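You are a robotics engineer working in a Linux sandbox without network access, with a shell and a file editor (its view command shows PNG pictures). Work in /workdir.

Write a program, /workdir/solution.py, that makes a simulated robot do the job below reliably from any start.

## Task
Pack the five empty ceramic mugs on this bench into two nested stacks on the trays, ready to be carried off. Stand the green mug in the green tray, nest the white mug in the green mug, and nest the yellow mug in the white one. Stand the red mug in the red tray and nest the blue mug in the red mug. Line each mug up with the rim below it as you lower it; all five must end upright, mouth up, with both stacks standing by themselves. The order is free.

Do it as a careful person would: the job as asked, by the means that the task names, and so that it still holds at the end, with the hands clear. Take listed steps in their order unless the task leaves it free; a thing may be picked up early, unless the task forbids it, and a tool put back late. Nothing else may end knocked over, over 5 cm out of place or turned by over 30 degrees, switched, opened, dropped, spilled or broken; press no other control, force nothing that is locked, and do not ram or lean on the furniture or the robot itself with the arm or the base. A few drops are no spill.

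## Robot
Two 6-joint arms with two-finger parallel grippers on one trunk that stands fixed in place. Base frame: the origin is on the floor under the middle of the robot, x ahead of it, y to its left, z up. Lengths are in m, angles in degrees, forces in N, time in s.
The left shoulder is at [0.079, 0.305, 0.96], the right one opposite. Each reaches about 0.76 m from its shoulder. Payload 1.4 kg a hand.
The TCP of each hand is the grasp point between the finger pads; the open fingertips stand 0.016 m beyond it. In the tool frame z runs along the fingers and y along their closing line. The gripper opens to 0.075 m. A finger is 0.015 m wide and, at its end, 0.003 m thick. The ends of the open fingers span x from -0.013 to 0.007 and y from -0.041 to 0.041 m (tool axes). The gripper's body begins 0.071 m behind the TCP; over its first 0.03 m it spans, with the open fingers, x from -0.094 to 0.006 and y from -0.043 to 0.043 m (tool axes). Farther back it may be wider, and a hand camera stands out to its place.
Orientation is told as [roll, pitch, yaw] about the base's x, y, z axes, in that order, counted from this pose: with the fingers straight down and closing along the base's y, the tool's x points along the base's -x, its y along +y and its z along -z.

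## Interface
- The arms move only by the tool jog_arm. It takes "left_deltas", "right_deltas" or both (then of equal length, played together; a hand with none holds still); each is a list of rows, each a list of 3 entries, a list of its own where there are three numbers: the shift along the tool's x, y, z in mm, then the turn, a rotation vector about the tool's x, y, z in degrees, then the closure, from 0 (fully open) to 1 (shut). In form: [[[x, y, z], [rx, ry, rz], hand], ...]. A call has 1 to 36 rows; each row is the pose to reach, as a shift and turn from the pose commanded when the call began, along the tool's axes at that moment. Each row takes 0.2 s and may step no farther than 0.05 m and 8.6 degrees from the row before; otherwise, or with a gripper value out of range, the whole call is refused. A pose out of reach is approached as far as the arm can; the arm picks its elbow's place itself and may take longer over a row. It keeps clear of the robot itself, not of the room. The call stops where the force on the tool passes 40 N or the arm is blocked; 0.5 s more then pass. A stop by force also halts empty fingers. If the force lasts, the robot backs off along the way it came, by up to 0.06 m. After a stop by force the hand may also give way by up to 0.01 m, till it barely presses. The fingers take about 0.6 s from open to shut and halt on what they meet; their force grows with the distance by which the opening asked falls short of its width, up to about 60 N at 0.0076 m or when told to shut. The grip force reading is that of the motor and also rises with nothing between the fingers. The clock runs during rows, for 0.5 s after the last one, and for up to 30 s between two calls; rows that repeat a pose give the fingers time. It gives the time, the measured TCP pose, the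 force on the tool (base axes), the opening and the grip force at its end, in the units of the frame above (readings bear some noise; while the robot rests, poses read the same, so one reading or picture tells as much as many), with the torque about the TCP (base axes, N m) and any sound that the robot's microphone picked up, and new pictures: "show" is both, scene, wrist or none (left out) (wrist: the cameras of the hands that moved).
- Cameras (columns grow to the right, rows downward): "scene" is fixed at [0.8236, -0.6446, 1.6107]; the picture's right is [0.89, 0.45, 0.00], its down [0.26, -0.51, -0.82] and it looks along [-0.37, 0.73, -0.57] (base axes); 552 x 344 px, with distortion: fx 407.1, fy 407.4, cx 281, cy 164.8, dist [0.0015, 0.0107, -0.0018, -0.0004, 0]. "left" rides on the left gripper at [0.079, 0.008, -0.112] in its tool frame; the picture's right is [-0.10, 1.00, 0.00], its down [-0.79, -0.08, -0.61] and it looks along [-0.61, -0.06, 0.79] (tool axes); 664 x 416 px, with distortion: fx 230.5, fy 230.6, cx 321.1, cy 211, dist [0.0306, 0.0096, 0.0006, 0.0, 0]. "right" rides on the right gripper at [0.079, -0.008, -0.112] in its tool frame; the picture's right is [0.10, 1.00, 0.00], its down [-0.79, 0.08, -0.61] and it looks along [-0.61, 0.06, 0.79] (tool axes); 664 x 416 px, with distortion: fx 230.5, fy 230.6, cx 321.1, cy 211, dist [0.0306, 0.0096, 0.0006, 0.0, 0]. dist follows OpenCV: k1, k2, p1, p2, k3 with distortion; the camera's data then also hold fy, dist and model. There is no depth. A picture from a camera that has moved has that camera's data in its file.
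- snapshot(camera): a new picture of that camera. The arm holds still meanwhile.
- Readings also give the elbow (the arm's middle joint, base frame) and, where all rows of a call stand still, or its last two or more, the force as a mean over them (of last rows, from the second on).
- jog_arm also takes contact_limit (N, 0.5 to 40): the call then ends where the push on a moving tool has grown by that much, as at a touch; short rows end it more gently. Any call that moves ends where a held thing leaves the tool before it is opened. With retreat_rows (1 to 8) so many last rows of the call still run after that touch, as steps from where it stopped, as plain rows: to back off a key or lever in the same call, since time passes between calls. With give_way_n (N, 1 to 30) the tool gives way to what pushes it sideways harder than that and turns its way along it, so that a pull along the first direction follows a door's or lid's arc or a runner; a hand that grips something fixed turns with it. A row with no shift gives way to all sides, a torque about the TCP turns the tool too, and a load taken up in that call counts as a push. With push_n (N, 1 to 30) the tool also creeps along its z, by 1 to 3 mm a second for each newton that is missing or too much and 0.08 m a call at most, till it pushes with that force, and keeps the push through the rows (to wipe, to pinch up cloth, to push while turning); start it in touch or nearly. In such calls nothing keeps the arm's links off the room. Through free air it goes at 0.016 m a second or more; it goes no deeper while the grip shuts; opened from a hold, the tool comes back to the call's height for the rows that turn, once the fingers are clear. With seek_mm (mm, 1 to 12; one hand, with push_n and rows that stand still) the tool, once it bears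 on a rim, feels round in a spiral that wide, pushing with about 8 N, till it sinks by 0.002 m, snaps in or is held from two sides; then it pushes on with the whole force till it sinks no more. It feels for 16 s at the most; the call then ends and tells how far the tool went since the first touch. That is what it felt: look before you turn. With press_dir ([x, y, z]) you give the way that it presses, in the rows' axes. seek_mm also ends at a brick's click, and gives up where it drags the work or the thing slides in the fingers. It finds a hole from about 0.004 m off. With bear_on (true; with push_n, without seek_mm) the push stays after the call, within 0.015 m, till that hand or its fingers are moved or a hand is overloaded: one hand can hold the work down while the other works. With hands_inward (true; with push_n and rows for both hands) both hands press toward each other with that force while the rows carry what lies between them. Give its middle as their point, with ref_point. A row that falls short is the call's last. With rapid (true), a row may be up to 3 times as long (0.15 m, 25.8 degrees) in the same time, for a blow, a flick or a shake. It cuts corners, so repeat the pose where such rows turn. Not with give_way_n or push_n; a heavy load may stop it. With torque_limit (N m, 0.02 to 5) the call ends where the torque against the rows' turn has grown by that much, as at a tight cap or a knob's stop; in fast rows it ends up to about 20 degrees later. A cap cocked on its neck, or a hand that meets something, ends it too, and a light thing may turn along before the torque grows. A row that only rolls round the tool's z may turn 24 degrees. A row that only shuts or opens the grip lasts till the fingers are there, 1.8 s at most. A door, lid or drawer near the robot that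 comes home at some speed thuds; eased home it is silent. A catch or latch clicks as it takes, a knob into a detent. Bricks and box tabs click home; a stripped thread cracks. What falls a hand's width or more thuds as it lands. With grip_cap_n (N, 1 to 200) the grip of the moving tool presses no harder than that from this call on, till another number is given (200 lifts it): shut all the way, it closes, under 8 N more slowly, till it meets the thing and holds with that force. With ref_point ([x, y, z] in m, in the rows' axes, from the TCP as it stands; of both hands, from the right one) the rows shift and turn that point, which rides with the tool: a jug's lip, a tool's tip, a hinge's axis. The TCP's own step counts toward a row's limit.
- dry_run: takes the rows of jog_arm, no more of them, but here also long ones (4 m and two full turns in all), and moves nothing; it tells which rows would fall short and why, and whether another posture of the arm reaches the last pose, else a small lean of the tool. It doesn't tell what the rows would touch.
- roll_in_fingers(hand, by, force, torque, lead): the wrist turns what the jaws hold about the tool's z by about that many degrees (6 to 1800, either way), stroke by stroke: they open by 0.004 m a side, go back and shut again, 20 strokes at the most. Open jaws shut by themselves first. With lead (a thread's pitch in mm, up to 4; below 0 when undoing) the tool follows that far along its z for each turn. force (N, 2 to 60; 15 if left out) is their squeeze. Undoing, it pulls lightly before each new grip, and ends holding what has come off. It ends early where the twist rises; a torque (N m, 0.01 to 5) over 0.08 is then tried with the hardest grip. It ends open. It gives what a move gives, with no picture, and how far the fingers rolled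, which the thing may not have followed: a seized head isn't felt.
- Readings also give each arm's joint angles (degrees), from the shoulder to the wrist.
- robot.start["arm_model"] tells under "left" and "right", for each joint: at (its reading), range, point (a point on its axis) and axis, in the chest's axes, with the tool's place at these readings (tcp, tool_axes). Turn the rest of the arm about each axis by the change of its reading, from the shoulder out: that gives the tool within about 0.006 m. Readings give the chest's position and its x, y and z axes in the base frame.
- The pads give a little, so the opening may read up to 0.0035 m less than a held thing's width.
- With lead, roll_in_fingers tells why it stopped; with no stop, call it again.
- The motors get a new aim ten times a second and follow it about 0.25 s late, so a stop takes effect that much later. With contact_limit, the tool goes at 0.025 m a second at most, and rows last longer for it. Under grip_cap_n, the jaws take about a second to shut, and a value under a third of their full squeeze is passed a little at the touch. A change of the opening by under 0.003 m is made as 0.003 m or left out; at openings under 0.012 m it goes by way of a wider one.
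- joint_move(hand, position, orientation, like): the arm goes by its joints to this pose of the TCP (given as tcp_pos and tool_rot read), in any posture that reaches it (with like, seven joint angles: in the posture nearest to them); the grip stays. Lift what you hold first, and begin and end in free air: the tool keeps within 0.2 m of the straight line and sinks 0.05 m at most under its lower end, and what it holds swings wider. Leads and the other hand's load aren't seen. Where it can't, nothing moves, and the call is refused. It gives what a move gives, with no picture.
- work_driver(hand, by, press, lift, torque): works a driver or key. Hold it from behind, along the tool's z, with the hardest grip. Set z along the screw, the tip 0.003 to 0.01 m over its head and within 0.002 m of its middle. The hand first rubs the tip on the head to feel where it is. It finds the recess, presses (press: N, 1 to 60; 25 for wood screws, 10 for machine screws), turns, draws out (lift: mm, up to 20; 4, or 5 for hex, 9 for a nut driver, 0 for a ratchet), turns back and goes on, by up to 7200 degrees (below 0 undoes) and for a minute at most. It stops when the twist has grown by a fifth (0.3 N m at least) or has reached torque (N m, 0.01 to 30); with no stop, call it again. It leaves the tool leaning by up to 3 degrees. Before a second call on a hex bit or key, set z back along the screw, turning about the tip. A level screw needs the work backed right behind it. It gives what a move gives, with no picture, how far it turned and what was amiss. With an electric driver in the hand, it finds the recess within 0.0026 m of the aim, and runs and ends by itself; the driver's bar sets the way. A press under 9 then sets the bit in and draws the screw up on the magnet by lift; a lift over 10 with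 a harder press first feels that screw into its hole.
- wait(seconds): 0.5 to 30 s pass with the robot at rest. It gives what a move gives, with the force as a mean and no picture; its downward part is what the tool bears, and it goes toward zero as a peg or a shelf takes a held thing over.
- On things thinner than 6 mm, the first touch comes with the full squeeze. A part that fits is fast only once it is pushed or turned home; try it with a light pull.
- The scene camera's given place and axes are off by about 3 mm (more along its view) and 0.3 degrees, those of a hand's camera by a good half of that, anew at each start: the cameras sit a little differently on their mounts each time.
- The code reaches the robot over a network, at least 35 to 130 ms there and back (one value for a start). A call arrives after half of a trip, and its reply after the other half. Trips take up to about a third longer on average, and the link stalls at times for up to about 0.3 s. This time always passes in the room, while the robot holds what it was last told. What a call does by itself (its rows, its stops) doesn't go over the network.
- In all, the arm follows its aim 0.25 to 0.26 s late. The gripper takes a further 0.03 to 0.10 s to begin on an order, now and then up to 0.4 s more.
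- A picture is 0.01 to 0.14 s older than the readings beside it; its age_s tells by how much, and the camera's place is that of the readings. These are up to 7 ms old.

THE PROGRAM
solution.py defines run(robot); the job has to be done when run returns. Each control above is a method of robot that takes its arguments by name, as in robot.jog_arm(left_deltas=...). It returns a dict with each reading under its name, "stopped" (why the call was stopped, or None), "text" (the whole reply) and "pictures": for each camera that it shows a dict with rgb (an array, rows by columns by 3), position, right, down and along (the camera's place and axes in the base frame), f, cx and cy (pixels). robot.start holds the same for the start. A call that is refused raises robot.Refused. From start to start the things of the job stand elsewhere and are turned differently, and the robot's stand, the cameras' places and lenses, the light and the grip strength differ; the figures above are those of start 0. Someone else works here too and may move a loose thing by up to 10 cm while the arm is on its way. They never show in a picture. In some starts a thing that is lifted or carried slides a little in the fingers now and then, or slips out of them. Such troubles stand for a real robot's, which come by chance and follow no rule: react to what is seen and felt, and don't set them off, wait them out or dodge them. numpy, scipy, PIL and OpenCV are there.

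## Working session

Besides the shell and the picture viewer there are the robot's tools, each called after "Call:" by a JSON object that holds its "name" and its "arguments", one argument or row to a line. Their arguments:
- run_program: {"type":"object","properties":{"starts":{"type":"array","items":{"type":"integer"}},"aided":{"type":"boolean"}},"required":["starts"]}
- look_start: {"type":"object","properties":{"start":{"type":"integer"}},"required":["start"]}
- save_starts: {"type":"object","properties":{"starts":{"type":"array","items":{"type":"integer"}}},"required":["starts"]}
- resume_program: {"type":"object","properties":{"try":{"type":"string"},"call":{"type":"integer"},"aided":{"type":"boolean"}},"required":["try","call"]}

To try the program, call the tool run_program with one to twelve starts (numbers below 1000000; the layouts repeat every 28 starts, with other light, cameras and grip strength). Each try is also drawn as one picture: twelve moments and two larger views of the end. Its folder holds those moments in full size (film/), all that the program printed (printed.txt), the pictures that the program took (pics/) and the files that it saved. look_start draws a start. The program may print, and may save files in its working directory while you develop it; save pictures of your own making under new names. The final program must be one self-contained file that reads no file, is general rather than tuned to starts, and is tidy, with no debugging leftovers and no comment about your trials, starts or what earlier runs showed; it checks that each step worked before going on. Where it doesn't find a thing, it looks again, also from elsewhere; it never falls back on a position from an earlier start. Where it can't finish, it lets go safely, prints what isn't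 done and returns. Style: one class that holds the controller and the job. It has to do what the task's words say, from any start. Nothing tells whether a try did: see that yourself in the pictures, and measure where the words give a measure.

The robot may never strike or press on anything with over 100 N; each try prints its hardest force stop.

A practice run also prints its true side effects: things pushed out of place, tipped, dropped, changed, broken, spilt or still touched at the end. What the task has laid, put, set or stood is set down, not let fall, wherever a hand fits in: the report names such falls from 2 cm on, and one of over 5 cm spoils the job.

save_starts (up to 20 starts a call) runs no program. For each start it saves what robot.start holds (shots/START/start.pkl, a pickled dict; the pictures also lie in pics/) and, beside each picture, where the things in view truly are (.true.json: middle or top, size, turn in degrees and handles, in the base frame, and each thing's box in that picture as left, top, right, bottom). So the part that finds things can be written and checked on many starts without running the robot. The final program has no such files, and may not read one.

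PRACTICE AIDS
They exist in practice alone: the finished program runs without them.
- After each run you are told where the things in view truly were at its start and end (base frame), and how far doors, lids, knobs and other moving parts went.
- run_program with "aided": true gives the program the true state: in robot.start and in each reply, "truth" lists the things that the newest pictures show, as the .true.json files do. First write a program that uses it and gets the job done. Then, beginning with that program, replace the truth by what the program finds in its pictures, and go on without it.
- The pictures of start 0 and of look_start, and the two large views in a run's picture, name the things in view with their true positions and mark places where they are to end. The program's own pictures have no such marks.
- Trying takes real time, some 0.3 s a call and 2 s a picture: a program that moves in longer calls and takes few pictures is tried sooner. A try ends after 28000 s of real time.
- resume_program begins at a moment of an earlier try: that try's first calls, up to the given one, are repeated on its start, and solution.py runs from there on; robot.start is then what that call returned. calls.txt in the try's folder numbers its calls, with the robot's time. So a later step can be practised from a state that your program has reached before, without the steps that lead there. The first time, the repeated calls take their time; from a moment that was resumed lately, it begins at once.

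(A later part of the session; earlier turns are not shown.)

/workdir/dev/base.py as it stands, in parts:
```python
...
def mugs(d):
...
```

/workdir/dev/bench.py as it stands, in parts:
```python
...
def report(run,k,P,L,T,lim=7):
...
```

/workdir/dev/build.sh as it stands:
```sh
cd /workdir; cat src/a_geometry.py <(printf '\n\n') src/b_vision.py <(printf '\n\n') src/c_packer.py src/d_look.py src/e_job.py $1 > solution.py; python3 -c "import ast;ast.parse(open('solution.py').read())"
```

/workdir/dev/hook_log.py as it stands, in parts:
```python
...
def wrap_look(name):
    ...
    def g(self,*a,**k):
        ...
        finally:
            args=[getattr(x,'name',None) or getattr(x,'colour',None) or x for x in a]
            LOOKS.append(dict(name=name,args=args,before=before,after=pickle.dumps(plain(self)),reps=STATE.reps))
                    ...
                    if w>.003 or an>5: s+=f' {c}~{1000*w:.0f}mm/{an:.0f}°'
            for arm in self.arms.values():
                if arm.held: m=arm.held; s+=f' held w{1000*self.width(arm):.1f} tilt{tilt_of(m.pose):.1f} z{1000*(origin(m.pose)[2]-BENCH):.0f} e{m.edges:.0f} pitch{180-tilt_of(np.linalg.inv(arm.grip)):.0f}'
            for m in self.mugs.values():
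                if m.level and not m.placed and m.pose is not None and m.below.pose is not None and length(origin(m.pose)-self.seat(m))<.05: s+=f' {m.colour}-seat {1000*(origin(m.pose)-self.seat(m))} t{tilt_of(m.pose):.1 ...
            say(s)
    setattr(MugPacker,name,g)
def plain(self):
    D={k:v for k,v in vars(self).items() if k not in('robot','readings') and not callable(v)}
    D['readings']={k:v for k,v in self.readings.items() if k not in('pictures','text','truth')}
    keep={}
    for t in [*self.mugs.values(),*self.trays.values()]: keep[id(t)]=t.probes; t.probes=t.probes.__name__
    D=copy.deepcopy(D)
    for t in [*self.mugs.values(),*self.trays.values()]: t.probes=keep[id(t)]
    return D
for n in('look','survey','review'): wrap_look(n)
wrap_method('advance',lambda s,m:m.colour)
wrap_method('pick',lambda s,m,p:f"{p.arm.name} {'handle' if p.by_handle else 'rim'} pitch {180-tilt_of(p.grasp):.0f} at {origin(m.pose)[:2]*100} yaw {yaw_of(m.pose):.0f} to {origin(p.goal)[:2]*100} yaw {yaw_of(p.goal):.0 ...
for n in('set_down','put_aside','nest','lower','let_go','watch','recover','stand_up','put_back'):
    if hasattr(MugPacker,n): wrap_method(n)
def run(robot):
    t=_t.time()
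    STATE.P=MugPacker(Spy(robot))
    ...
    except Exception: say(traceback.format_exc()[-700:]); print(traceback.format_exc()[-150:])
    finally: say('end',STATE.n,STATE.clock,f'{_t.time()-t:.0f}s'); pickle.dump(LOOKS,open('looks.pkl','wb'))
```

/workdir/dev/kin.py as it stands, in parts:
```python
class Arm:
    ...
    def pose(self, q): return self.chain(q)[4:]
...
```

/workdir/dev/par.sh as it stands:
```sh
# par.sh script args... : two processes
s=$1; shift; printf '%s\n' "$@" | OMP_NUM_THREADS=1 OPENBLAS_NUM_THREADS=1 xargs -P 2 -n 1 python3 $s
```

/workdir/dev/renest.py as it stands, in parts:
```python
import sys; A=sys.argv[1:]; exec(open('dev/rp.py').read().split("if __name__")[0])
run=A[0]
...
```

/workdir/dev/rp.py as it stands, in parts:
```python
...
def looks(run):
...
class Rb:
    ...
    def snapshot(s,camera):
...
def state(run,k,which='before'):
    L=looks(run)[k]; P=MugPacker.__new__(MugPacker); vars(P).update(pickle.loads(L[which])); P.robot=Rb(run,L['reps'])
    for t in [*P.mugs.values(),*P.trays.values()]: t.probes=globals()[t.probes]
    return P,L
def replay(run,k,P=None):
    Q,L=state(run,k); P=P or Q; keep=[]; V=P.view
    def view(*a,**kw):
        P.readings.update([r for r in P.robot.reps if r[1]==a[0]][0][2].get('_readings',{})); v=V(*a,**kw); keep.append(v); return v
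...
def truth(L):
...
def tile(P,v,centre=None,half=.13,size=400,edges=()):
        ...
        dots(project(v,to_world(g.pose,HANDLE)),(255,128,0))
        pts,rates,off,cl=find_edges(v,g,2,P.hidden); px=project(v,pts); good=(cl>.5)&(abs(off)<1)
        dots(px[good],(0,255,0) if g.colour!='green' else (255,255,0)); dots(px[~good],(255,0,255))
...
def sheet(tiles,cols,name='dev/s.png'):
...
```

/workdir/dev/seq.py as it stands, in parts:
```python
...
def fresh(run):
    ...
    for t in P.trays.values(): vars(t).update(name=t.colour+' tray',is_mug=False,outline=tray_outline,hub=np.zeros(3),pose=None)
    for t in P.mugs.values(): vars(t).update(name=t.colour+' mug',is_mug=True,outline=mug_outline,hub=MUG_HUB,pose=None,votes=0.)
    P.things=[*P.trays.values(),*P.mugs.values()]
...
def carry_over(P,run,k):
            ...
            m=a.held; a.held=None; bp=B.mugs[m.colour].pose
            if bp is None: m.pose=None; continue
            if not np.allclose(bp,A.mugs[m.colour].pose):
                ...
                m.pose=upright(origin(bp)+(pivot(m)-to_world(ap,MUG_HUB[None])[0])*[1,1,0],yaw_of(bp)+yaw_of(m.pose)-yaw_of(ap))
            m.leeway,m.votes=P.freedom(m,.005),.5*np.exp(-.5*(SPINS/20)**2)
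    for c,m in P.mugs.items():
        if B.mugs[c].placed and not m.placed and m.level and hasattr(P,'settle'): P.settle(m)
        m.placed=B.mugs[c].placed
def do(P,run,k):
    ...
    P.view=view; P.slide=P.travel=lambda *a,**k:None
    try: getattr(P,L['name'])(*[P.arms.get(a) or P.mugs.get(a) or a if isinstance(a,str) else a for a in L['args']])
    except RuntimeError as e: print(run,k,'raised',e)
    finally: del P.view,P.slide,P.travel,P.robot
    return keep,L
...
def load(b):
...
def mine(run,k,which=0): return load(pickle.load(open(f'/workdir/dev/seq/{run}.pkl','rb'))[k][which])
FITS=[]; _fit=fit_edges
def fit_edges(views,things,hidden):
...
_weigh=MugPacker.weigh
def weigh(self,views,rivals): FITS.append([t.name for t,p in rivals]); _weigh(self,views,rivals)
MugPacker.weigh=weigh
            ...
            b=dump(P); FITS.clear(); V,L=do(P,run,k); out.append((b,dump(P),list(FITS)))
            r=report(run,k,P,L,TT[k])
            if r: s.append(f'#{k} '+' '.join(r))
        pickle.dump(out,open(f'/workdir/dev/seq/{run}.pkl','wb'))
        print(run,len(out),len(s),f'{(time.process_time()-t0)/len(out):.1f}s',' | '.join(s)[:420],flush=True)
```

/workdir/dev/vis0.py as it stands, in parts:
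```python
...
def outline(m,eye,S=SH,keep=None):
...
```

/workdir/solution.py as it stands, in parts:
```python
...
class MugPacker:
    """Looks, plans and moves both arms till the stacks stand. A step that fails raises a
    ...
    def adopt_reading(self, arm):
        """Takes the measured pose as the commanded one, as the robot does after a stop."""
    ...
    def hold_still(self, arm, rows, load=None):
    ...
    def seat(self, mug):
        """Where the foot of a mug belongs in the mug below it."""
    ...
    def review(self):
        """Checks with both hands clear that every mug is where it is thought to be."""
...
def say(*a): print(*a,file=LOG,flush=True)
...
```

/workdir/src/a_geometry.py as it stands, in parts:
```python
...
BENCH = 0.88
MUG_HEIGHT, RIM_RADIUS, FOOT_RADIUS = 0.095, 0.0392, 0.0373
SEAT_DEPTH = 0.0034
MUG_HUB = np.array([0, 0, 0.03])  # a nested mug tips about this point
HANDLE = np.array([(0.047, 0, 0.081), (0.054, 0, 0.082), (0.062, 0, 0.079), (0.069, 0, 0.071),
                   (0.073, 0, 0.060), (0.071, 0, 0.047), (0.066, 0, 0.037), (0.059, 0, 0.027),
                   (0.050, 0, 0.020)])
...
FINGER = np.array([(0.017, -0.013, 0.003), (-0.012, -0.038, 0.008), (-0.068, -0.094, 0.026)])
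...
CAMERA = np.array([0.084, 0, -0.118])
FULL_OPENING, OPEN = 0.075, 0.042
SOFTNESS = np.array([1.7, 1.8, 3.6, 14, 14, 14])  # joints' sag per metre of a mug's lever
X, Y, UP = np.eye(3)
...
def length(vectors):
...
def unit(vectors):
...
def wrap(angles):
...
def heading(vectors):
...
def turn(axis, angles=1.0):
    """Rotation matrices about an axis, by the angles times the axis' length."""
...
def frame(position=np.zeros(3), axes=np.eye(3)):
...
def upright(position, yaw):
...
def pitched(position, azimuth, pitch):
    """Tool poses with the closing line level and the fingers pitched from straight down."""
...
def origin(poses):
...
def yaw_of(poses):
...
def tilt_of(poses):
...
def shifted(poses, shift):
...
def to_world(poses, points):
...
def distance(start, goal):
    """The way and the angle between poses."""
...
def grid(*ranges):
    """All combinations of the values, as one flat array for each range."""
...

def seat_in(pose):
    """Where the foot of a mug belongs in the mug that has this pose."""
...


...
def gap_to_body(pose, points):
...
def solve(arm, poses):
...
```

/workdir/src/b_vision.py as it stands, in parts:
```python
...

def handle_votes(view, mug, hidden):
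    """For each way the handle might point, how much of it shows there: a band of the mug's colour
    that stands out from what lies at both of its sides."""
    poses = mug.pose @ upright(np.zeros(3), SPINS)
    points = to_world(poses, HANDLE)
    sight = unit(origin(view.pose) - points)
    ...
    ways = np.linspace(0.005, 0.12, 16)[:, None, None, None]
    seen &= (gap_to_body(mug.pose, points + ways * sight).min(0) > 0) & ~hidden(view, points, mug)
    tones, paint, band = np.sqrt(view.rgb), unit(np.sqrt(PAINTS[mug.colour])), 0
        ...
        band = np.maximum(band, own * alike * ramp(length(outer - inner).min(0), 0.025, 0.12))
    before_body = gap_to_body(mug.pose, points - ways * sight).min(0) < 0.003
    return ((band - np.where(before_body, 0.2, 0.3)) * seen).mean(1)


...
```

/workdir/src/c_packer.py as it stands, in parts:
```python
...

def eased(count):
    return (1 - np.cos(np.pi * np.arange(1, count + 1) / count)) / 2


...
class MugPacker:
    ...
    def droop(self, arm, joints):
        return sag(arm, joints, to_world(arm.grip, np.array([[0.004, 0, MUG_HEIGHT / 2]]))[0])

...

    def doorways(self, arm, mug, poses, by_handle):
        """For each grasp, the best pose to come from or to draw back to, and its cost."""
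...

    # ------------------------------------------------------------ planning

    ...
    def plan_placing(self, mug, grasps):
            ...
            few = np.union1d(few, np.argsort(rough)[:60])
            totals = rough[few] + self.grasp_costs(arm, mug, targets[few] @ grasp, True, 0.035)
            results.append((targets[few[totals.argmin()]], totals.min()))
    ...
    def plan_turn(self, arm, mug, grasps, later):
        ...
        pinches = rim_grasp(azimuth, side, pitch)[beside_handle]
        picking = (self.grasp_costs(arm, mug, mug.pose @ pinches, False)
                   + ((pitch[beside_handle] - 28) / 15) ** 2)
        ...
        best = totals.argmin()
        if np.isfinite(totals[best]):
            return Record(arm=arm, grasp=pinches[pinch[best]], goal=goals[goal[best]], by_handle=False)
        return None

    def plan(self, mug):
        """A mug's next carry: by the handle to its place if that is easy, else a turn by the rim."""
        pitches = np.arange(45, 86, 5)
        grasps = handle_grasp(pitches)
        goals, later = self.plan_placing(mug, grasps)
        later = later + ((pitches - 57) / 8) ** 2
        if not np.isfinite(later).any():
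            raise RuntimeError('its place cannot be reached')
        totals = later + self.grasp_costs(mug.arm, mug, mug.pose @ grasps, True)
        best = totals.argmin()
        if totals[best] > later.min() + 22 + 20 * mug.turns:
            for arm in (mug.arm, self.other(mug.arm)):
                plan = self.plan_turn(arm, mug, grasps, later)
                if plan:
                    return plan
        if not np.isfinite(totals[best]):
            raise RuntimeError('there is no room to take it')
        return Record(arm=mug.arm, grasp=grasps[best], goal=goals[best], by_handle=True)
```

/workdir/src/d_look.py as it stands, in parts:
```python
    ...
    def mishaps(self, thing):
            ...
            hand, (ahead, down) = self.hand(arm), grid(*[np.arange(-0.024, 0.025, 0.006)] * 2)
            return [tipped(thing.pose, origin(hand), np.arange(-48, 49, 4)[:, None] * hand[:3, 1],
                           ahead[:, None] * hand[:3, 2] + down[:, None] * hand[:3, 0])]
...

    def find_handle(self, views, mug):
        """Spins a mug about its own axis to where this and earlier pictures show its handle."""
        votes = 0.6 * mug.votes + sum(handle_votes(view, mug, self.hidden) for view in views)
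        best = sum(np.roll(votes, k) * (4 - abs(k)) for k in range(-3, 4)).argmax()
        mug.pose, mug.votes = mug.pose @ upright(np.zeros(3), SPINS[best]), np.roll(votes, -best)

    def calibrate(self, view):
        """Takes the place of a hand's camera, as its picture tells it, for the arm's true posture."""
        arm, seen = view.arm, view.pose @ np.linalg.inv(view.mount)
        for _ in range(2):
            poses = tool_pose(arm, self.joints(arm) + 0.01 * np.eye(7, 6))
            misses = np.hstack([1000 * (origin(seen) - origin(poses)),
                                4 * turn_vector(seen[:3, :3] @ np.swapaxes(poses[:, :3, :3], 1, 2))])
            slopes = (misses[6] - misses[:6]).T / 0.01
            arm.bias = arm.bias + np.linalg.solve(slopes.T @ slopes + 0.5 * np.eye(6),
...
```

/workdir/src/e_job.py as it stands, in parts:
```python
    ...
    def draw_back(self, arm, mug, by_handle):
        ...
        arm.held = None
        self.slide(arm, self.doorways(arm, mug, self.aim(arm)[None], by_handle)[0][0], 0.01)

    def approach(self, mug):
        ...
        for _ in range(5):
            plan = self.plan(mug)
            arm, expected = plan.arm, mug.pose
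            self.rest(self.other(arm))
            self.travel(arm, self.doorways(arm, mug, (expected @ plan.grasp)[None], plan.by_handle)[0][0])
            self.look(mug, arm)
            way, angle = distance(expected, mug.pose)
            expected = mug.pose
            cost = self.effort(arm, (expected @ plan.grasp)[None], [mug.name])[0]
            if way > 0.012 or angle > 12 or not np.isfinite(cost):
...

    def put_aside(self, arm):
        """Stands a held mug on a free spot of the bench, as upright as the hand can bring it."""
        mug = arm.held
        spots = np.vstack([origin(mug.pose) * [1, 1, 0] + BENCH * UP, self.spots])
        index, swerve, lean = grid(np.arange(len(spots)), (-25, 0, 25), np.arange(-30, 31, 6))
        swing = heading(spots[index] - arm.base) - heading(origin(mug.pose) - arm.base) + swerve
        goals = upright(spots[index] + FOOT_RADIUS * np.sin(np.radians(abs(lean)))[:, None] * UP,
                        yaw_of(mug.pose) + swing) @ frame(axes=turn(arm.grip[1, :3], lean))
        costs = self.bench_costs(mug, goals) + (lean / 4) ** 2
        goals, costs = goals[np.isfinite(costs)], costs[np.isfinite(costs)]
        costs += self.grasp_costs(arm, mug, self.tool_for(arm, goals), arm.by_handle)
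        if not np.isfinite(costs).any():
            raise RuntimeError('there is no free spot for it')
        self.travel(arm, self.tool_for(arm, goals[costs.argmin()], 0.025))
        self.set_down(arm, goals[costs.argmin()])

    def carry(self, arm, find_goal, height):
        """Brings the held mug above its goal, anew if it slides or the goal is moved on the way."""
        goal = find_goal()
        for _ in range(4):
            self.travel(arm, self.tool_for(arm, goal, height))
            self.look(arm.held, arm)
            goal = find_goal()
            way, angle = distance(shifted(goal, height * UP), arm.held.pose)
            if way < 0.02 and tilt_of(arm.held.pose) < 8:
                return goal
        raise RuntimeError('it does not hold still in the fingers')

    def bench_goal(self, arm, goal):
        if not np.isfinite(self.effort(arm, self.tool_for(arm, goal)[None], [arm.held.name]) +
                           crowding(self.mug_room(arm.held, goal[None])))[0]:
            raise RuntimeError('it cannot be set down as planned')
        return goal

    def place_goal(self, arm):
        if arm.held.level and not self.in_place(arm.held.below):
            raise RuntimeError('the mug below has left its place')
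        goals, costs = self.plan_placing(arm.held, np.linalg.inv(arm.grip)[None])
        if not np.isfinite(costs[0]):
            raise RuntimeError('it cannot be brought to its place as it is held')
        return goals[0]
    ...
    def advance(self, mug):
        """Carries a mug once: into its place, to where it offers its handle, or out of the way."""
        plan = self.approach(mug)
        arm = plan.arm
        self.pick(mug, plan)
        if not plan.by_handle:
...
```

```bash
cd /workdir && python3 - <<'E'
p='dev/hook_log.py'; s=open(p).read()
a=s.index('def plain(self)'); b=s.index("for n in('look'")
s=s[:a]+'''def plain(self):
    D={k:v for k,v in vars(self).items() if k not in('robot','readings','setbacks') and not callable(v)}
    D['readings']={k:v for k,v in self.readings.items() if k not in('pictures','text','truth')}
    D=copy.deepcopy(D)
    for t in D['things']: t.probes=t.probes.__name__; t.outline=t.outline.__name__
    return D
'''+s[b:]
s=s.replace("e{m.edges:.0f}","e{m.found:.0f}/{m.in_view}").replace("self.seat(m)","seat_in(m.below.pose)")
s=s.replace("args=[getattr(x,'name',None) or getattr(x,'colour',None) or x for x in a]","args=[getattr(x,'colour',None) or getattr(x,'name',None) or x for x in a]")
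s=s.replace("'recover','stand_up','put_back'","'empty_hand','swivel'")
s=s.replace('''            for arm in self.arms.values():
                if arm.held:''','''            if name!='look': s+=' '+' '.join(f'{c[0]}{m.found:.0f}/{m.in_view}'+'P'*bool(m.placed)+('F%.0f'%tilt_of(m.pose))*m.fallen if m.pose is not None else c+'?' for c,m in self.mugs.items())
            for arm in self.arms.values():
                if arm.held:''')
s=s.replace("def run(robot):\n    t=_t.time()","def run(robot):\n    t=_t.time(); c=_t.process_time()").replace("f'{_t.time()-t:.0f}s')","f'{_t.time()-t:.0f}s cpu {_t.process_time()-c:.0f}s')")
open(p,'w').write(s)

p='dev/rp.py'; s=open(p).read()
s=s.replace("    for t in [*P.mugs.values(),*P.trays.values()]: t.probes=globals()[t.probes]\n","""    for t in [*P.mugs.values(),*P.trays.values()]:
        t.probes=globals()[t.probes]
        if hasattr(t,'outline'): t.outline=globals()[t.outline]
    P.setbacks=(RuntimeError,)
""")
s=s.replace("find_edges(v,g,2,P.hidden)","find_edges(v,g,.001,P.hidden)").replace("good=(cl>.5)&(abs(off)<1)","good=(cl>.5)&(abs(off)<.5)")
s=s.replace("        pts,rates,off,cl=find_edges(v,g,.001,P.hidden); px=project(v,pts);","        pts,rates,off,cl=find_edges(v,g,.001,P.hidden); px=project(v,pts) if len(pts) else np.zeros((0,2));")
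s=s.replace("    getattr(P,L['name'])(*[P.arms.get(a) or P.mugs.get(a) or a if isinstance(a,str) else a for a in L['args']])\n","    try: getattr(P,L['name'])(*[P.arms.get(a) or P.mugs.get(a) or a if isinstance(a,str) else a for a in L['args']])\n    except RuntimeError as e: print(k,'raised',e)\n")
open(p,'w').write(s)

p='dev/seq.py'; s=open(p).read()
s=s.replace("pose=None,votes=0.)","pose=None,votes=0.,fallen=False)")
s=s.replace("            if bp is None: m.pose=None; continue","            if bp is None: m.pose=None; m.fallen=True; continue")
s=s.replace("m.leeway,m.votes=P.freedom(m,.005),.5*np.exp(-.5*(SPINS/20)**2)","m.leeway,m.votes,m.fallen=P.freedom(m,.005),.5*np.exp(-.5*(SPINS/20)**2),False")
s=s.replace("        if B.mugs[c].placed and not m.placed and m.level and hasattr(P,'settle'): P.settle(m)\n        m.placed=B.mugs[c].placed","""        if B.mugs[c].placed and not A.mugs[c].placed:
            try: P.settle(m)
            except RuntimeError as e: print(run,k,c,e)
        if P.holder(m): m.placed=False""")
s=s.replace("def weigh(self,views,rivals): FITS.append([t.name for t,p in rivals]); _weigh(self,views,rivals)","def weigh(self,*a): _weigh(self,*a)")
s=s.replace("            r=report(run,k,P,L,TT[k])","            r=report(run,k,P,L,TT[k])\n            if L['name']=='review': r=r+['R']+[f'{c[0]}{m.found:.0f}/{m.in_view}'+'P'*bool(m.placed)+'F'*m.fallen if m.pose is not None else c+'?' for c,m in P.mugs.items()]")
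s=s.replace("' | '.join(s)[:420]","' | '.join(s)[-700:]")
open(p,'w').write(s)
E
time bash dev/par.sh dev/seq.py 019_start15:40 019_start14 018_start6:40 2>&1 | tail -30
```

```text
019_start15 40 5 5.0s #4 R g99/156 w103/156 y107/161 r77/131F b71/103 | #13 g*:9mm t-3(4) y-0 | #18 w*:8mm t+0(2) y-4 | #19 w:7mm t+0(0) y-2 | #36 y*:8mm t-2(6) y+1
019_start14 78 3 3.2s #52 y*:9mm t-2(22) y-1 | #70 R g68/160P w83/145P y123/155 r37/153P b159/187P | #75 R g74/160P w69/144P y104/142 r34/137P b161/183P
018_start6 37 4 2.8s #33 R g116/232P w134/151F y165/234 r41/161P b135/162P | #34 R g114/232P w131/146F y164/234 r33/151P b142/166P | #35 R g115/232P w130/146F y161/234 r37/154P b141/164P | #36 R g116/232P w131/146F y155/221 r44/157P b143/166P
real	5m10.749s
user	9m11.135s
sys	0m4.188s
```

```bash
cd /workdir && cat > dev/t.py <<'E'
import sys; sys.path.insert(0,'/workdir/dev')
from seq import *
run='018_start6'
P=mine(run,33,0); V,L=do(P,run,33); m=P.mugs['white']
print(np.round(m.pose,3).tolist(), tilt_of(m.pose), heading(m.pose[:3,2]), 'handle dip',np.degrees(np.arcsin(m.pose[2,0])))
print([t for t in truth(L) if t.get('tilt',0)>20])
sheet([tile(P,v,to_world(m.pose,np.array([[0,0,.05]]))[0],.12,440) for v in V[:3]],3)
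print((m.votes[::4]*100).round())
E
OMP_NUM_THREADS=1 python3 dev/t.py; OMP_NUM_THREADS=1 python3 dev/lyreach.py
```

```text
[[-0.086, -0.053, 0.995, 0.47], [0.886, 0.453, 0.1, 0.325], [-0.456, 0.89, 0.008, 0.917], [0.0, 0.0, 0.0, 1.0]] 89.53442837748169 5.765405956155338 handle dip -27.150134703943625
[{'name': 'mug', 'centre': [0.521, 0.342, 0.911], 'size': [0.116, 0.078, 0.095], 'yaw': 95.0, 'tilt': 89, 'foot_top_z': [0.849, 0.972], 'handles': [[0.525, 0.39, 0.887]]}]
[132.  75.  55.  54.  -2.   3. -17. -33. -30. -25. -22. -33. -41. -43. -54. -39. -60. -75. -79. -74. -40.  -7.  -3.   0.   0.   0.   0.   0.   8.  44.]
handle tip z 0.0065219352864001046
yaw    -180 -160 -140 -120 -100  -80  -60  -40  -20    0   20   40   60   80  100  120  140  160
0.42     -    -  10/0 20/0 30/0 50/0 60/1   -    -    -    -    -  60/1 50/0 30/0 20/0 10/0   - 
0.47   50/3   -  10/0 20/0 30/0 40/0 60/1   -    -    -    -    -  60/2 50/0 30/0 20/0 10/0 20/4
0.52   20/1 20/0 10/0 10/0 20/0 40/0 60/2   -    -    -    -    -  60/3 40/0 30/0 10/0 10/0 20/0
0.57   20/1 10/0 10/0 10/0 20/0 50/1 60/5   -    -    -    -    -    -  50/1 30/0 10/0 10/0 10/0
0.62   10/0 10/0 10/0 10/0 30/0 50/1   -    -    -    -    -    -    -  50/1 30/0 10/0 10/0 10/0
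0.70   10/0 10/0 10/0 10/0 30/0 60/1   -    -    -    -    -    -    -  60/2 30/0 10/0 10/0 10/0
0.78   10/0 10/0 10/0 30/0 60/0   -    -    -    -    -    -    -    -    -  60/0 30/0 10/0 10/0
```

View /workdir/dev/s.png

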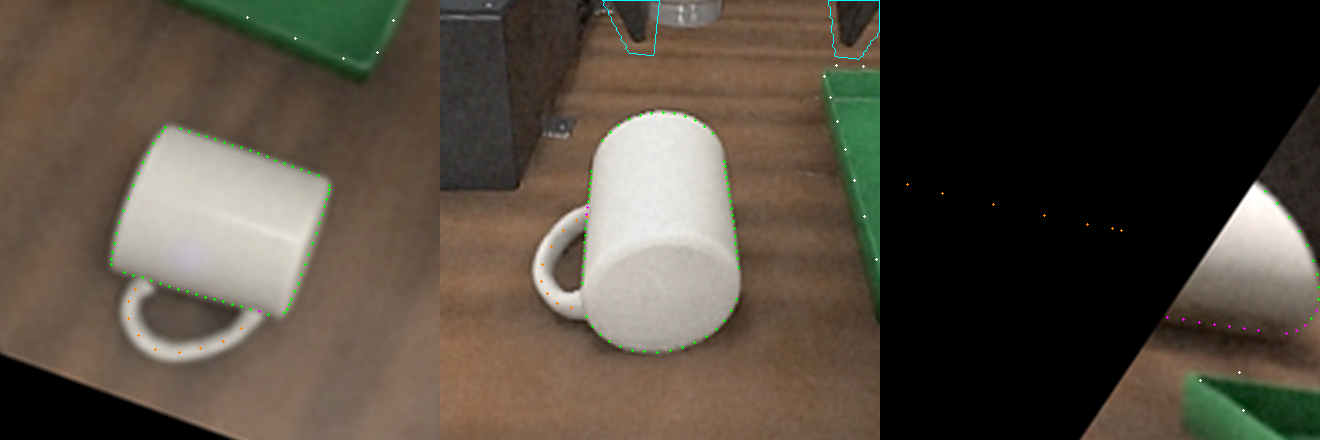

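```bash
cd /workdir && cat > dev/t.py <<'E'
import sys; sys.path.insert(0,'/workdir/dev')
from seq import *
run='018_start6'
for k in(33,34):
  for flip in(0,1):
    P=mine(run,k,1); V,L=do(P,run,k); m=P.mugs['white']
    if flip: m.pose=m.pose@frame([0,0,MUG_HEIGHT],turn(X,180))
    m.leeway=P.freedom(m,.008); r=fit_edges(V[:3],P.known(),P.hidden)
    print(k,flip,r,m.found,m.in_view,sum(handle_votes(v,m,P.hidden) for v in V[:3]).max(),match(V[:3],m,m.pose[None]))
E
OMP_NUM_THREADS=1 python3 dev/t.py
```

```text
33 0 426.3931768482934 133.69369062932915 151 1.3222222222222222 [1.6]
33 1 420.2920232283048 135.32187374910788 171 0.7808047445121706 [1.6]
34 0 417.7005966852933 130.92818781173196 146 1.3321915043724908 [1.5]
34 1 413.5047388597512 130.96239314468693 164 0.7483506418305135 [1.5]
```

```bash
cd /workdir && python3 - <<'E'
p='src/b_vision.py'; s=open(p).read()
s=s.replace("def handle_votes(view, mug, hidden):","def handle_votes(view, mug, pose, hidden):")
s=s.replace("    poses = mug.pose @ upright(np.zeros(3), SPINS)\n","    poses = pose @ upright(np.zeros(3), SPINS)\n")
s=s.replace("gap_to_body(mug.pose, points + ways * sight)","gap_to_body(pose, points + ways * sight)").replace("gap_to_body(mug.pose, points - ways * sight)","gap_to_body(pose, points - ways * sight)")
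open(p,'w').write(s)

p='src/d_look.py'; s=open(p).read()
a=s.index('    def find_handle(self'); b=s.index('    def calibrate(self')
s=s[:a]+'''    def find_handle(self, views, mug):
        """Spins a mug about its own axis to where this and earlier pictures show its handle.
        The handle's shape also tells which end of a lying mug is the mouth."""
        def count(pose):
            return sum(handle_votes(view, mug, pose, self.hidden) for view in views)

        votes = 0.6 * mug.votes + count(mug.pose)
        reverse = mug.pose @ frame(MUG_HEIGHT * UP, turn(X, 180))
        if lies(mug) and count(reverse).max() > votes.max() + 0.2:
            mug.pose, votes = reverse, count(reverse)
        best = sum(np.roll(votes, k) * (4 - abs(k)) for k in range(-3, 4)).argmax()
        mug.pose, mug.votes = mug.pose @ upright(np.zeros(3), SPINS[best]), np.roll(votes, -best)

'''+s[b:]
s=s.replace("np.arange(-48, 49, 4)[:, None] * hand[:3, 1]","np.arange(-80, 81, 4)[:, None] * hand[:3, 1]")
open(p,'w').write(s)

p='src/a_geometry.py'; s=open(p).read()
s=s.replace('''def seat_in(pose):''','''def lies(mug):
    return tilt_of(mug.pose) > 65


def seat_in(pose):''')
s=s.replace("FULL_OPENING, OPEN = 0.075, 0.042","FULL_OPENING, OPEN, NARROW = 0.075, 0.042, 0.023")
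s=s.replace("MUG_HUB = np.array([0, 0, 0.03])","MUG_MIDDLE = np.array([0, 0, MUG_HEIGHT / 2])\nMUG_HUB = np.array([0, 0, 0.03])")
open(p,'w').write(s)

p='src/c_packer.py'; s=open(p).read()
s=s.replace('''def eased(count)''','''def bar_grasp(pose, flip, pitch):
    """The tool's poses with its tips astride the outer bar of a lying mug's handle."""
    bar = to_world(pose, HANDLE[4:6]).mean(0)
    tips = np.array([*bar[:2], max(bar[2] - 0.003, BENCH + 0.004)])
    return pitched(tips, heading(pose[:3, 2]) + flip, pitch) @ frame([0.003, 0, -FINGER[0, 0]])


def eased(count)''')
a=s.index('    def doorways(self'); b=s.index('    # ------------------------------------------------------------ planning')
s=s[:a]+'''    def doorways(self, arm, mug, poses, by_handle, axis=UP):
        """For each grasp, the best pose to come from or to draw back to, and its cost."""
        back = -unit(poses[..., :3, 2] * [1, 1, 0])
        ways = [0.02 * back + 0.045 * UP, 0.045 * back + 0.005 * UP] if by_handle else [0.047 * axis]
        doors = np.array([shifted(poses, way) for way in ways])
        costs = self.effort(arm, doors, [mug.name], 0)
        return doors[costs.argmin(0), np.arange(len(poses))], costs.min(0)

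    def grasp_costs(self, arm, mug, poses, by_handle, axis=UP):
        costs = self.effort(arm, poses, [mug.name], 0.035 if by_handle else 0.03)
        able = np.isfinite(costs)
        if able.any():
            costs[able] += self.doorways(arm, mug, poses[able], by_handle, axis)[1] / 2
        return costs

'''+s[b:]
s=s.replace("targets[few] @ grasp, True, 0.035)","targets[few] @ grasp, True)")
s=s.replace("self.grasp_costs(arm, mug, mug.pose @ pinches, False)","self.grasp_costs(arm, mug, mug.pose @ pinches, False, mug.pose[:3, 2])")
s=s.replace('''        if not np.isfinite(totals[best]):
            raise RuntimeError('there is no room to take it')
        return Record(arm=mug.arm, grasp=grasps[best], goal=goals[best], by_handle=True)
''','''        if np.isfinite(totals[best]):
            return Record(arm=mug.arm, grasp=grasps[best], goal=goals[best], by_handle=True)
        return None

    def plan_swivel(self, arm, mug):
        """A grasp on a lying mug's handle, and a turn on the bench that brings its mouth round."""
        middle = upright(to_world(mug.pose, MUG_MIDDLE[None])[0], heading(mug.pose[:3, 2]))
        goals = scatter(middle, (0.071, 0.071), 0.035, np.arange(-120, 121, 20))
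        away = origin(goals) - mug.arm.base
        costs = (np.maximum(115 - abs(wrap(yaw_of(goals) - heading(away))), 0) / 2
                 + 100 * np.maximum(length(away[:, :2]) - 0.5, 0) + 30 * distance(middle, goals)[0])
        costs[origin(goals)[:, 0] < min(self.front + 0.08, origin(middle)[0])] = np.inf
        flip, pitch = grid((0, 180), np.arange(0, 51, 10))
        pinches, least = bar_grasp(mug.pose, flip, pitch), self.mug_room(mug, mug.pose[None])[0]
        best = Record(cost=np.inf)
        for goal, cost in sorted(zip(goals, costs), key=lambda pair: pair[1]):
            if cost >= best.cost:
                break
            moves = line(middle, goal, 0.04) @ np.linalg.inv(middle)
            room = self.mug_room(mug, moves @ mug.pose).min()
            if room > min(least, 0.008) - 0.003:
                efforts = self.effort(arm, shifted(moves[:, None] @ pinches, 0.02 * UP), [mug.name], 0.05)
                totals = cost + efforts.max(0) + ((pitch - 18) / 12) ** 2 + 400 * max(0.02 - room, 0)
                if totals.min() < best.cost:
                    best = Record(cost=totals.min(), arm=arm, flip=flip[totals.argmin()],
                                  pitch=pitch[totals.argmin()], middle=middle, goal=goal)
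        return best
''')
s=s.replace("to_world(arm.grip, np.array([[0.004, 0, MUG_HEIGHT / 2]]))[0]","to_world(arm.grip, MUG_MIDDLE[None] + 0.004 * X)[0]")
open(p,'w').write(s)

p='src/e_job.py'; s=open(p).read()
s=s.replace('''        self.slide(arm, self.doorways(arm, mug, self.aim(arm)[None], by_handle)[0][0], 0.01)
''','''        doors, _ = self.doorways(arm, mug, self.aim(arm)[None], by_handle, mug.pose[:3, 2])
        self.slide(arm, doors[0], 0.01)
''')
s=s.replace('''            plan = self.plan(mug)
            arm, expected = plan.arm, mug.pose
            self.rest(self.other(arm))
            self.travel(arm, self.doorways(arm, mug, (expected @ plan.grasp)[None], plan.by_handle)[0][0])
''','''            plan = self.plan(mug)
            if not plan:
                raise RuntimeError('there is no room to take it')
            arm, expected = plan.arm, mug.pose
            self.rest(self.other(arm))
            doors, _ = self.doorways(arm, mug, expected @ plan.grasp[None], plan.by_handle, expected[:3, 2])
            self.travel(arm, doors[0])
''')
a=s.index('    def put_aside(self'); b=s.index('    def carry(self')
s=s[:a]+'''    def put_aside(self, arm):
        """Stands a held mug on a free spot of the bench, as upright as the hand can bring it."""
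        mug = arm.held
        spots = np.vstack([origin(mug.pose) * [1, 1, 0] + BENCH * UP, self.spots])
        index, yaw, lean = grid(np.arange(len(spots)), np.arange(0, 360, 20), np.arange(-28, 29, 7))
        feet = spots[index] + FOOT_RADIUS * np.sin(np.radians(abs(lean)))[:, None] * UP
        goals = upright(feet, yaw) @ frame(axes=turn(arm.grip[1, :3], lean))
        able = slack(arm, self.tool_for(arm, goals)) > 0
        goals, lean = goals[able], lean[able]
        swerve = wrap(yaw_of(goals) - heading(mug.arm.base - origin(goals)))
        costs = self.bench_costs(mug, goals) + (lean / 4) ** 2 + np.minimum(abs(swerve) / 15, 4)
        goals, costs = goals[np.isfinite(costs)], costs[np.isfinite(costs)]
        costs += self.grasp_costs(arm, mug, self.tool_for(arm, goals), arm.by_handle)
        if not np.isfinite(costs).any():
            raise RuntimeError('there is no free spot for it')
        self.travel(arm, self.tool_for(arm, goals[costs.argmin()], 0.025))
        self.set_down(arm, goals[costs.argmin()])

    def swivel(self, mug):
        """Turns a lying mug round on the bench, so that a hand can get at its rim."""
        plan = min((self.plan_swivel(arm, mug) for arm in self.arms.values()), key=lambda plan: plan.cost)
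        if not np.isfinite(plan.cost):
            raise RuntimeError('it lies where no hand can turn it')
        arm = plan.arm
        self.rest(self.other(arm))
        self.travel(arm, shifted(bar_grasp(mug.pose, plan.flip, plan.pitch), 0.09 * UP))
        self.set_fingers(arm, NARROW)
        for height in (0.04, 0.02, 0):
            self.look(mug, arm)
            goal = shifted(bar_grasp(mug.pose, plan.flip, plan.pitch), height * UP)
            if length((origin(goal) - origin(self.aim(arm)))[:2]) > 0.025 or not lies(mug):
                raise RuntimeError('it is not where it was')
            self.reach(arm, goal)
        self.set_fingers(arm, 0.0)
        held = 0.005 < self.width(arm) < 0.018
        if held:
            moves = line(plan.middle, plan.goal, 0.012) @ np.linalg.inv(plan.middle)
            self.slide(arm, shifted(self.aim(arm), 0.005 * UP))
            self.play(arm, solve(arm, moves @ self.aim(arm)))
            mug.pose, mug.leeway = moves[-1] @ mug.pose, self.freedom(mug, 0.008)
        self.set_fingers(arm, NARROW)
        self.slide(arm, shifted(self.aim(arm), 0.09 * UP))
        self.set_fingers(arm, OPEN)
        if not held:
            raise RuntimeError('the fingers did not close on its handle')
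        self.look(mug, arm)

'''+s[b:]
s=s.replace('''        plan = self.approach(mug)
        arm = plan.arm
''','''        if lies(mug) and not self.plan(mug):
            self.swivel(mug)
        plan = self.approach(mug)
        arm = plan.arm
''')
open(p,'w').write(s)
E
cat > dev/t.py <<'E'
import sys; sys.path.insert(0,'/workdir/dev')
from seq import *
P=mine('018_start6',33,1); m=P.mugs['white']
t=time.time(); print(P.plan(m),time.time()-t)
for a in P.arms.values():
    t=time.time(); p=P.plan_swivel(a,m); print(a.name,p.cost,time.time()-t)
    if np.isfinite(p.cost):
        print(p.flip,p.pitch,origin(p.middle)*100,yaw_of(p.middle),origin(p.goal)*100,yaw_of(p.goal)); old=m.pose
        m.pose=p.goal@np.linalg.inv(p.middle)@m.pose; q=P.plan(m); print(q and (q.arm.name,180-tilt_of(q.grasp),origin(q.goal)*100,yaw_of(q.goal),solve(q.arm,m.pose@q.grasp),solve(q.arm,q.goal@q.grasp))); m.pose=old
E
OMP_NUM_THREADS=1 python3 dev/t.py; sed -n 150,160p runs/018_start6/calls.txt | cut -c1-200
```

```text
None 0.6347308158874512
left 15.4458781413501 1.4895899295806885
0 20 [51.7 33.  91.8] 5.765405956097849 [44.7 33.  91.8] 105.76540595602756
('left', np.float64(44.99999999993955), array([46. , 28.4, 88. ]), np.float64(162.75559332007302), array([ 37. ,  25.5, 144.1, -73.8,  66.2, -86.4]), array([-12.9,   1.9, 113.8,  22.2, -17.8, -18.7]))
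right inf 1.2605743408203125
150 242.2 s jog_arm
151 242.3 s snapshot
152 242.4 s snapshot
153 245.1 s jog_arm
154 247.0 s jog_arm
155 247.1 s snapshot
156 247.3 s snapshot
157 253.5 s jog_arm
158 254.9 s jog_arm
159 256.7 s jog_arm
160 259.4 s jog_arm
```

```bash
cd /workdir && cat > dev/mkresume.py <<'E'
"""mkresume.py RUN k [adopt arm] : builds solution.py that goes on from the state after look k"""
import sys; sys.path.insert(0,'/workdir/dev')
from seq import *
import base64,subprocess
run,k=sys.argv[1],int(sys.argv[2])
b=pickle.load(open(f'/workdir/dev/seq/{run}.pkl','rb'))[k][1] if run<'020' else looks(run)[k]['after']
print('last call of that look:',looks(run)[k]['reps'][-1][0])
code=open('/workdir/dev/hook_log.py').read()+f'''
import base64
def _survey(self):
    D=pickle.loads(base64.b64decode({base64.b64encode(b)!r})); D.pop('setbacks',None); D['readings'].update(self.readings); vars(self).update(D)
    for t in self.things: t.probes=globals()[t.probes]; t.outline=globals()[t.outline]
    for n in {sys.argv[3:]!r}: self.arms[n].load=0.; self.adopt_reading(self.arms[n])
    if 'RESUME' in globals(): return RESUME(self)
    for arm in self.arms.values(): self.empty_hand(arm)
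    self.review()
MugPacker.survey=_survey
'''
open('/tmp/hook_r.py','w').write(code); subprocess.run(['bash','/workdir/dev/build.sh','/tmp/hook_r.py'])
E
python3 dev/mkresume.py 018_start6 32 left
```

```text
last call of that look: 156
```

Call:
{"name": "resume_program", "arguments": {
  "try": "018_start6",
  "call": 157,
  "aided": true
}}

```text
start 6: the program ran to its end; ended at 569 s after 176 calls; force stops 0; side effects: none; picture: runs/020_start6/film.png
truly, at the start (base frame, m): mug middle [0.397, 0.252, 0.927], turned 180.0 degrees; passed tray top [0.6, 0.131, 0.883], turned 0.0 degrees; mug middle [0.524, 0.294, 0.927], turned -69.0 degrees; mug middle [0.452, -0.049, 0.927], turned 176.0 degrees; mug middle [0.404, -0.231, 0.927], turned -143.0 degrees; repair tray top [0.639, -0.167, 0.883], turned -93.0 degrees; mug middle [0.558, -0.339, 0.927], turned 0.0 degrees; record bench beige drawer middle [0.505, 0.555, 0.757], slid to 0.0 (shut 0.0, open 0.34); passed tray middle [0.6, 0.131, 0.895], turned 0.0 degrees; repair tray middle [0.639, -0.167, 0.895], turned -93.0 degrees; record bench black drawer middle [0.505, -0.025, 0.757], slid to 0.0 (shut 0.0, open 0.34)
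truly, at the end (base frame, m): mug middle [0.585, 0.132, 0.931], turned 163.0 degrees; passed tray top [0.6, 0.131, 0.883], turned 0.0 degrees; mug middle [0.585, 0.132, 1.023], turned 162.0 degrees; mug middle [0.585, 0.131, 1.114], turned 159.0 degrees; mug middle [0.635, -0.173, 0.931], turned -153.0 degrees; repair tray top [0.639, -0.167, 0.883], turned -93.0 degrees; mug middle [0.633, -0.17, 1.023], turned -165.0 degrees; record cleaner pump button middle [0.632, 0.475, 1.014], slid to -0.0 (shut 0.0, open 0.003); record cleaner vacuum switch middle [0.622, 0.535, 1.022], turned to -0.0 degrees (shut 0.0, open 50.0); passed tray middle [0.6, 0.131, 0.895], turned 0.0 degrees; velvet lips middle [0.711, 0.475, 1.034], slid to -0.0 (shut 0.0, open 0.005); repair tray middle [0.639, -0.167, 0.895], turned -93.0 degrees; suction wand middle [0.75, 0.476, 1.043], turned to 0.0 degrees (shut 0.0, open 85.0)
truly, parts that move: record bench beige drawer slides from 0 (shut) to 340 (open) mm: 0 at the start, 0 to 0 on the way, 0 at the end; record bench black drawer slides from 0 (shut) to 340 (open) mm: 0 at the start, 0 to 0 on the way, 0 at the end; record cleaner pump button slides from 0 (shut) to 3 (open) mm: -0 at the start, -0 to -0 on the way, -0 at the end; record cleaner vacuum switch turns from 0 (shut) to 50 (open) degrees: -0 at the start, -0 to -0 on the way, -0 at the end; velvet lips slides from 0 (shut) to 5 (open) mm: -0 at the start, -0 to -0 on the way, -0 at the end; suction wand turns from 0 (shut) to 85 (open) degrees: 0 at the start, 0 to 0 on the way, 0 at the end; record cleaner platter turns from 0 (shut) to 360 (open) degrees: 0 at the start, 0 to 0 on the way, 0 at the end; record cleaner motor switch turns from 0 (shut) to 50 (open)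 degrees: -0 at the start, -0 to -0 on the way, -0 at the end
Setback with the white mug: stopped in row 2 (left hand): the held thing left the tool; the commanded pose is now the measured one
Setback with the white mug: stopped in row 27 (left hand): the held thing left the tool; the commanded pose is now the measured one
Both stacks stand.
```

```bash
cd /workdir && cat runs/020_start6/log.txt | cut -c1-190
```

```text
  0 empty_hand 
  3 empty_hand 
  8 review#0 17s g113/232P w139/162F90 y161/232 r39/163P b148/175P
  8 advance white
  8  swivel 
 12   look#1 1s
 16   look#2 1s
 19   look#3 1s
   STOP 24 stopped in row 2 (left hand): the held thing left the tool; the commanded pose is now the measured one
      ! swivel stopped in row 2 (left hand): the held thing left the tool; the commanded pose is now the measured one
     ! advance stopped in row 2 (left hand): the held thing left the tool; the commanded pose is now the measured one
 24 empty_hand 
 25 empty_hand 
 30 review#4 8s white~14mm/13° g116/232P w138/157F90 y158/227 r39/161P b150/176P
 30 advance white
 30  swivel 
 34   look#5 1s
 39   look#6 1s
 43   look#7 1s
   STOP 48 stopped in row 27 (left hand): the held thing left the tool; the commanded pose is now the measured one
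      ! swivel stopped in row 27 (left hand): the held thing left the tool; the commanded pose is now the measured one
     ! advance stopped in row 27 (left hand): the held thing left the tool; the commanded pose is now the measured one
 48 empty_hand 
 49 empty_hand 
 54 review#8 8s white~40mm/44° g117/232P w131/146F91 y154/225 r34/156P b150/174P
 54 advance white
 54  swivel 
 58   look#9 1s
 62   look#10 1s
 68   look#11 1s
 78   look#12 3s white~25mm/14°
 81  look#13 1s
 84  look#14 1s
 84  pick left rim pitch 45 at [47.5 29.8] yaw -168 to [47.5 30. ] yaw 165
 88   look#15 1s white~18mm/4° held w5.7 tilt89.6 z54 e103/132 pitch42
 91  look#16 1s white~31mm/90° held w5.3 tilt5.6 z23 e80/104 pitch36
 91  set_down 
 93   lower 
 95   let_go 
 99   look#17 2s white~4mm/3°
 99 advance white
102  look#18 4s white~5mm/0°
106  look#19 3s
106  pick left handle pitch 55 at [46.9 30.4] yaw 168 to [59.6 13.1] yaw 163
110   look#20 2s white~17mm/2° held w13.8 tilt1.8 z17 e66/93 pitch56
110  nest 
113   look#21 2s white~235mm/7° held w13.8 tilt0.7 z129 e73/101 pitch56 white-seat [-10.6   3.6  34.4] t0.7
113   watch 
121   look#22 6s white~27mm/1° held w13.8 tilt0.6 z106 e122/165 pitch56 white-seat [-1.1  0.7 10.4] t0.6
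125   look#23 2s white~5mm/1° held w13.8 tilt0.2 z101 e124/165 pitch57 white-seat [-0.5 -0.6  5.9] t0.2
125   lower 
130   look#24 2s white~7mm/0° held w13.8 tilt0.3 z94 e91/129 pitch56 white-seat [ 0.1  0.7 -1.1] t0.3
130   let_go 
135   look#25 3s white-seat [-0.1  1.3 -1.8] t0.8
135 advance yellow
139  look#26 6s
143  look#27 1s
143  pick left handle pitch 65 at [46.4 -4.5] yaw 174 to [59.6 13.1] yaw 162
147   look#28 2s yellow~13mm/1° held w13.6 tilt1.2 z12 e87/124 pitch65
147  nest 
150   look#29 2s yellow~293mm/11° held w13.6 tilt2.2 z210 e86/112 pitch65 yellow-seat [-3.7 -4.3 22.9] t2.2
150   watch 
157   look#30 5s yellow~13mm/6° held w13.6 tilt1.0 z201 e120/175 pitch65 yellow-seat [-0.6  3.  13.6] t1.0
161   look#31 2s yellow~7mm/1° held w13.6 tilt0.6 z195 e126/181 pitch66 yellow-seat [-1.  -0.7  8.1] t0.6
161   lower 
166   look#32 2s yellow~7mm/1° held w13.6 tilt0.6 z188 e126/171 pitch66 yellow-seat [ 0.3 -1.8  1.5] t0.6
166   let_go 
171   look#33 2s yellow-seat [ 1.  -1.4  0.9] t0.9
171 empty_hand 
171 empty_hand 
176 review#34 3s g55/158P w104/145P y118/169P r38/164P b153/179P
end 176 None 768s cpu 116s
```

View /workdir/runs/020_start6/film.png

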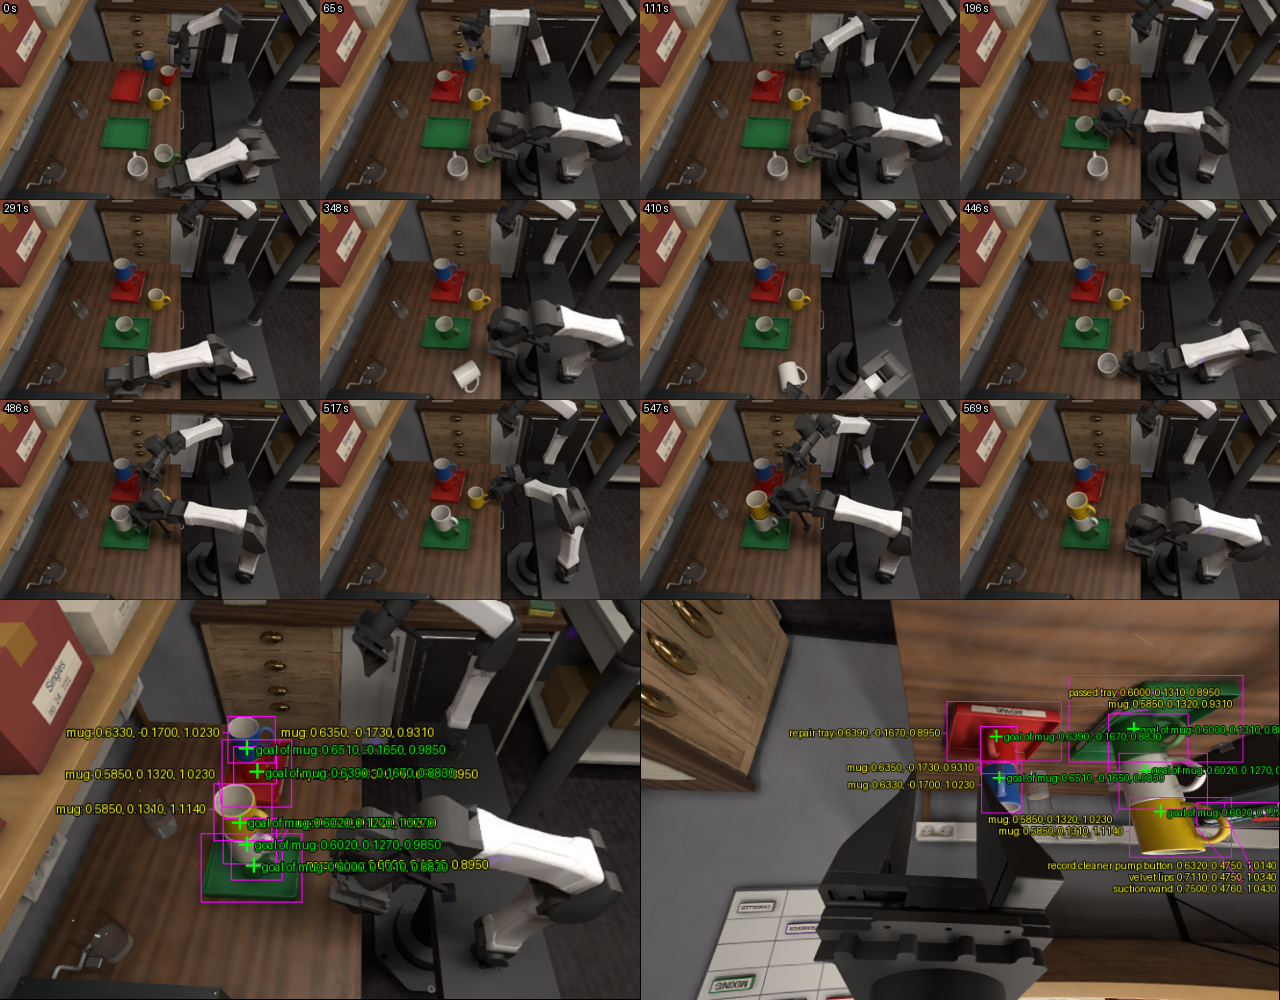

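```bash
cd /workdir && sed -n 172,184p runs/020_start6/calls.txt; cat > /tmp/extra.py <<'E'

def RESUME(self):
    mug=self.mugs['white']; arm=self.arms['left']
    def shot(tag):
        r=self.robot.snapshot(camera='left'); self.robot.snapshot(camera='scene')
        say(tag,'w',1000*self.width(arm),'tip',1000*(to_world(self.hand(arm),np.array([[-.003,0,.017]]))[0]-[0,0,BENCH]),'force',self.readings['left_force'],[ (t['centre'],t.get('tilt'),t['yaw'],t['handles']) for t in r['truth'] if t['name']=='mug' and t.get('tilt',0)>30])
    goal=bar_grasp(mug.pose,0,20); say('bar',1000*to_world(mug.pose,HANDLE[4:6]).mean(0))
    self.reach(arm,goal); shot('down')
    self.set_fingers(arm,0.); shot('closed')
    self.hold_still(arm,5); shot('closed2')
    try:
        self.slide(arm,shifted(self.aim(arm),.005*UP)); shot('up')
    except RuntimeError as e: shot(str(e))
    raise RuntimeError('end of test')
E
python3 dev/mkresume.py 020_start6 3; cat /tmp/extra.py >> solution.py
```

```text
172 291.2 s snapshot
173 291.4 s snapshot
174 293.4 s jog_arm
175 293.5 s snapshot
176 293.6 s snapshot
177 296.2 s jog_arm
178 297.0 s jog_arm
179 297.8 s jog_arm
180 299.2 s jog_arm
181 300.8 s jog_arm
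182 302.4 s jog_arm
183 306.6 s jog_arm
184 307.8 s jog_arm
last call of that look: 19
```

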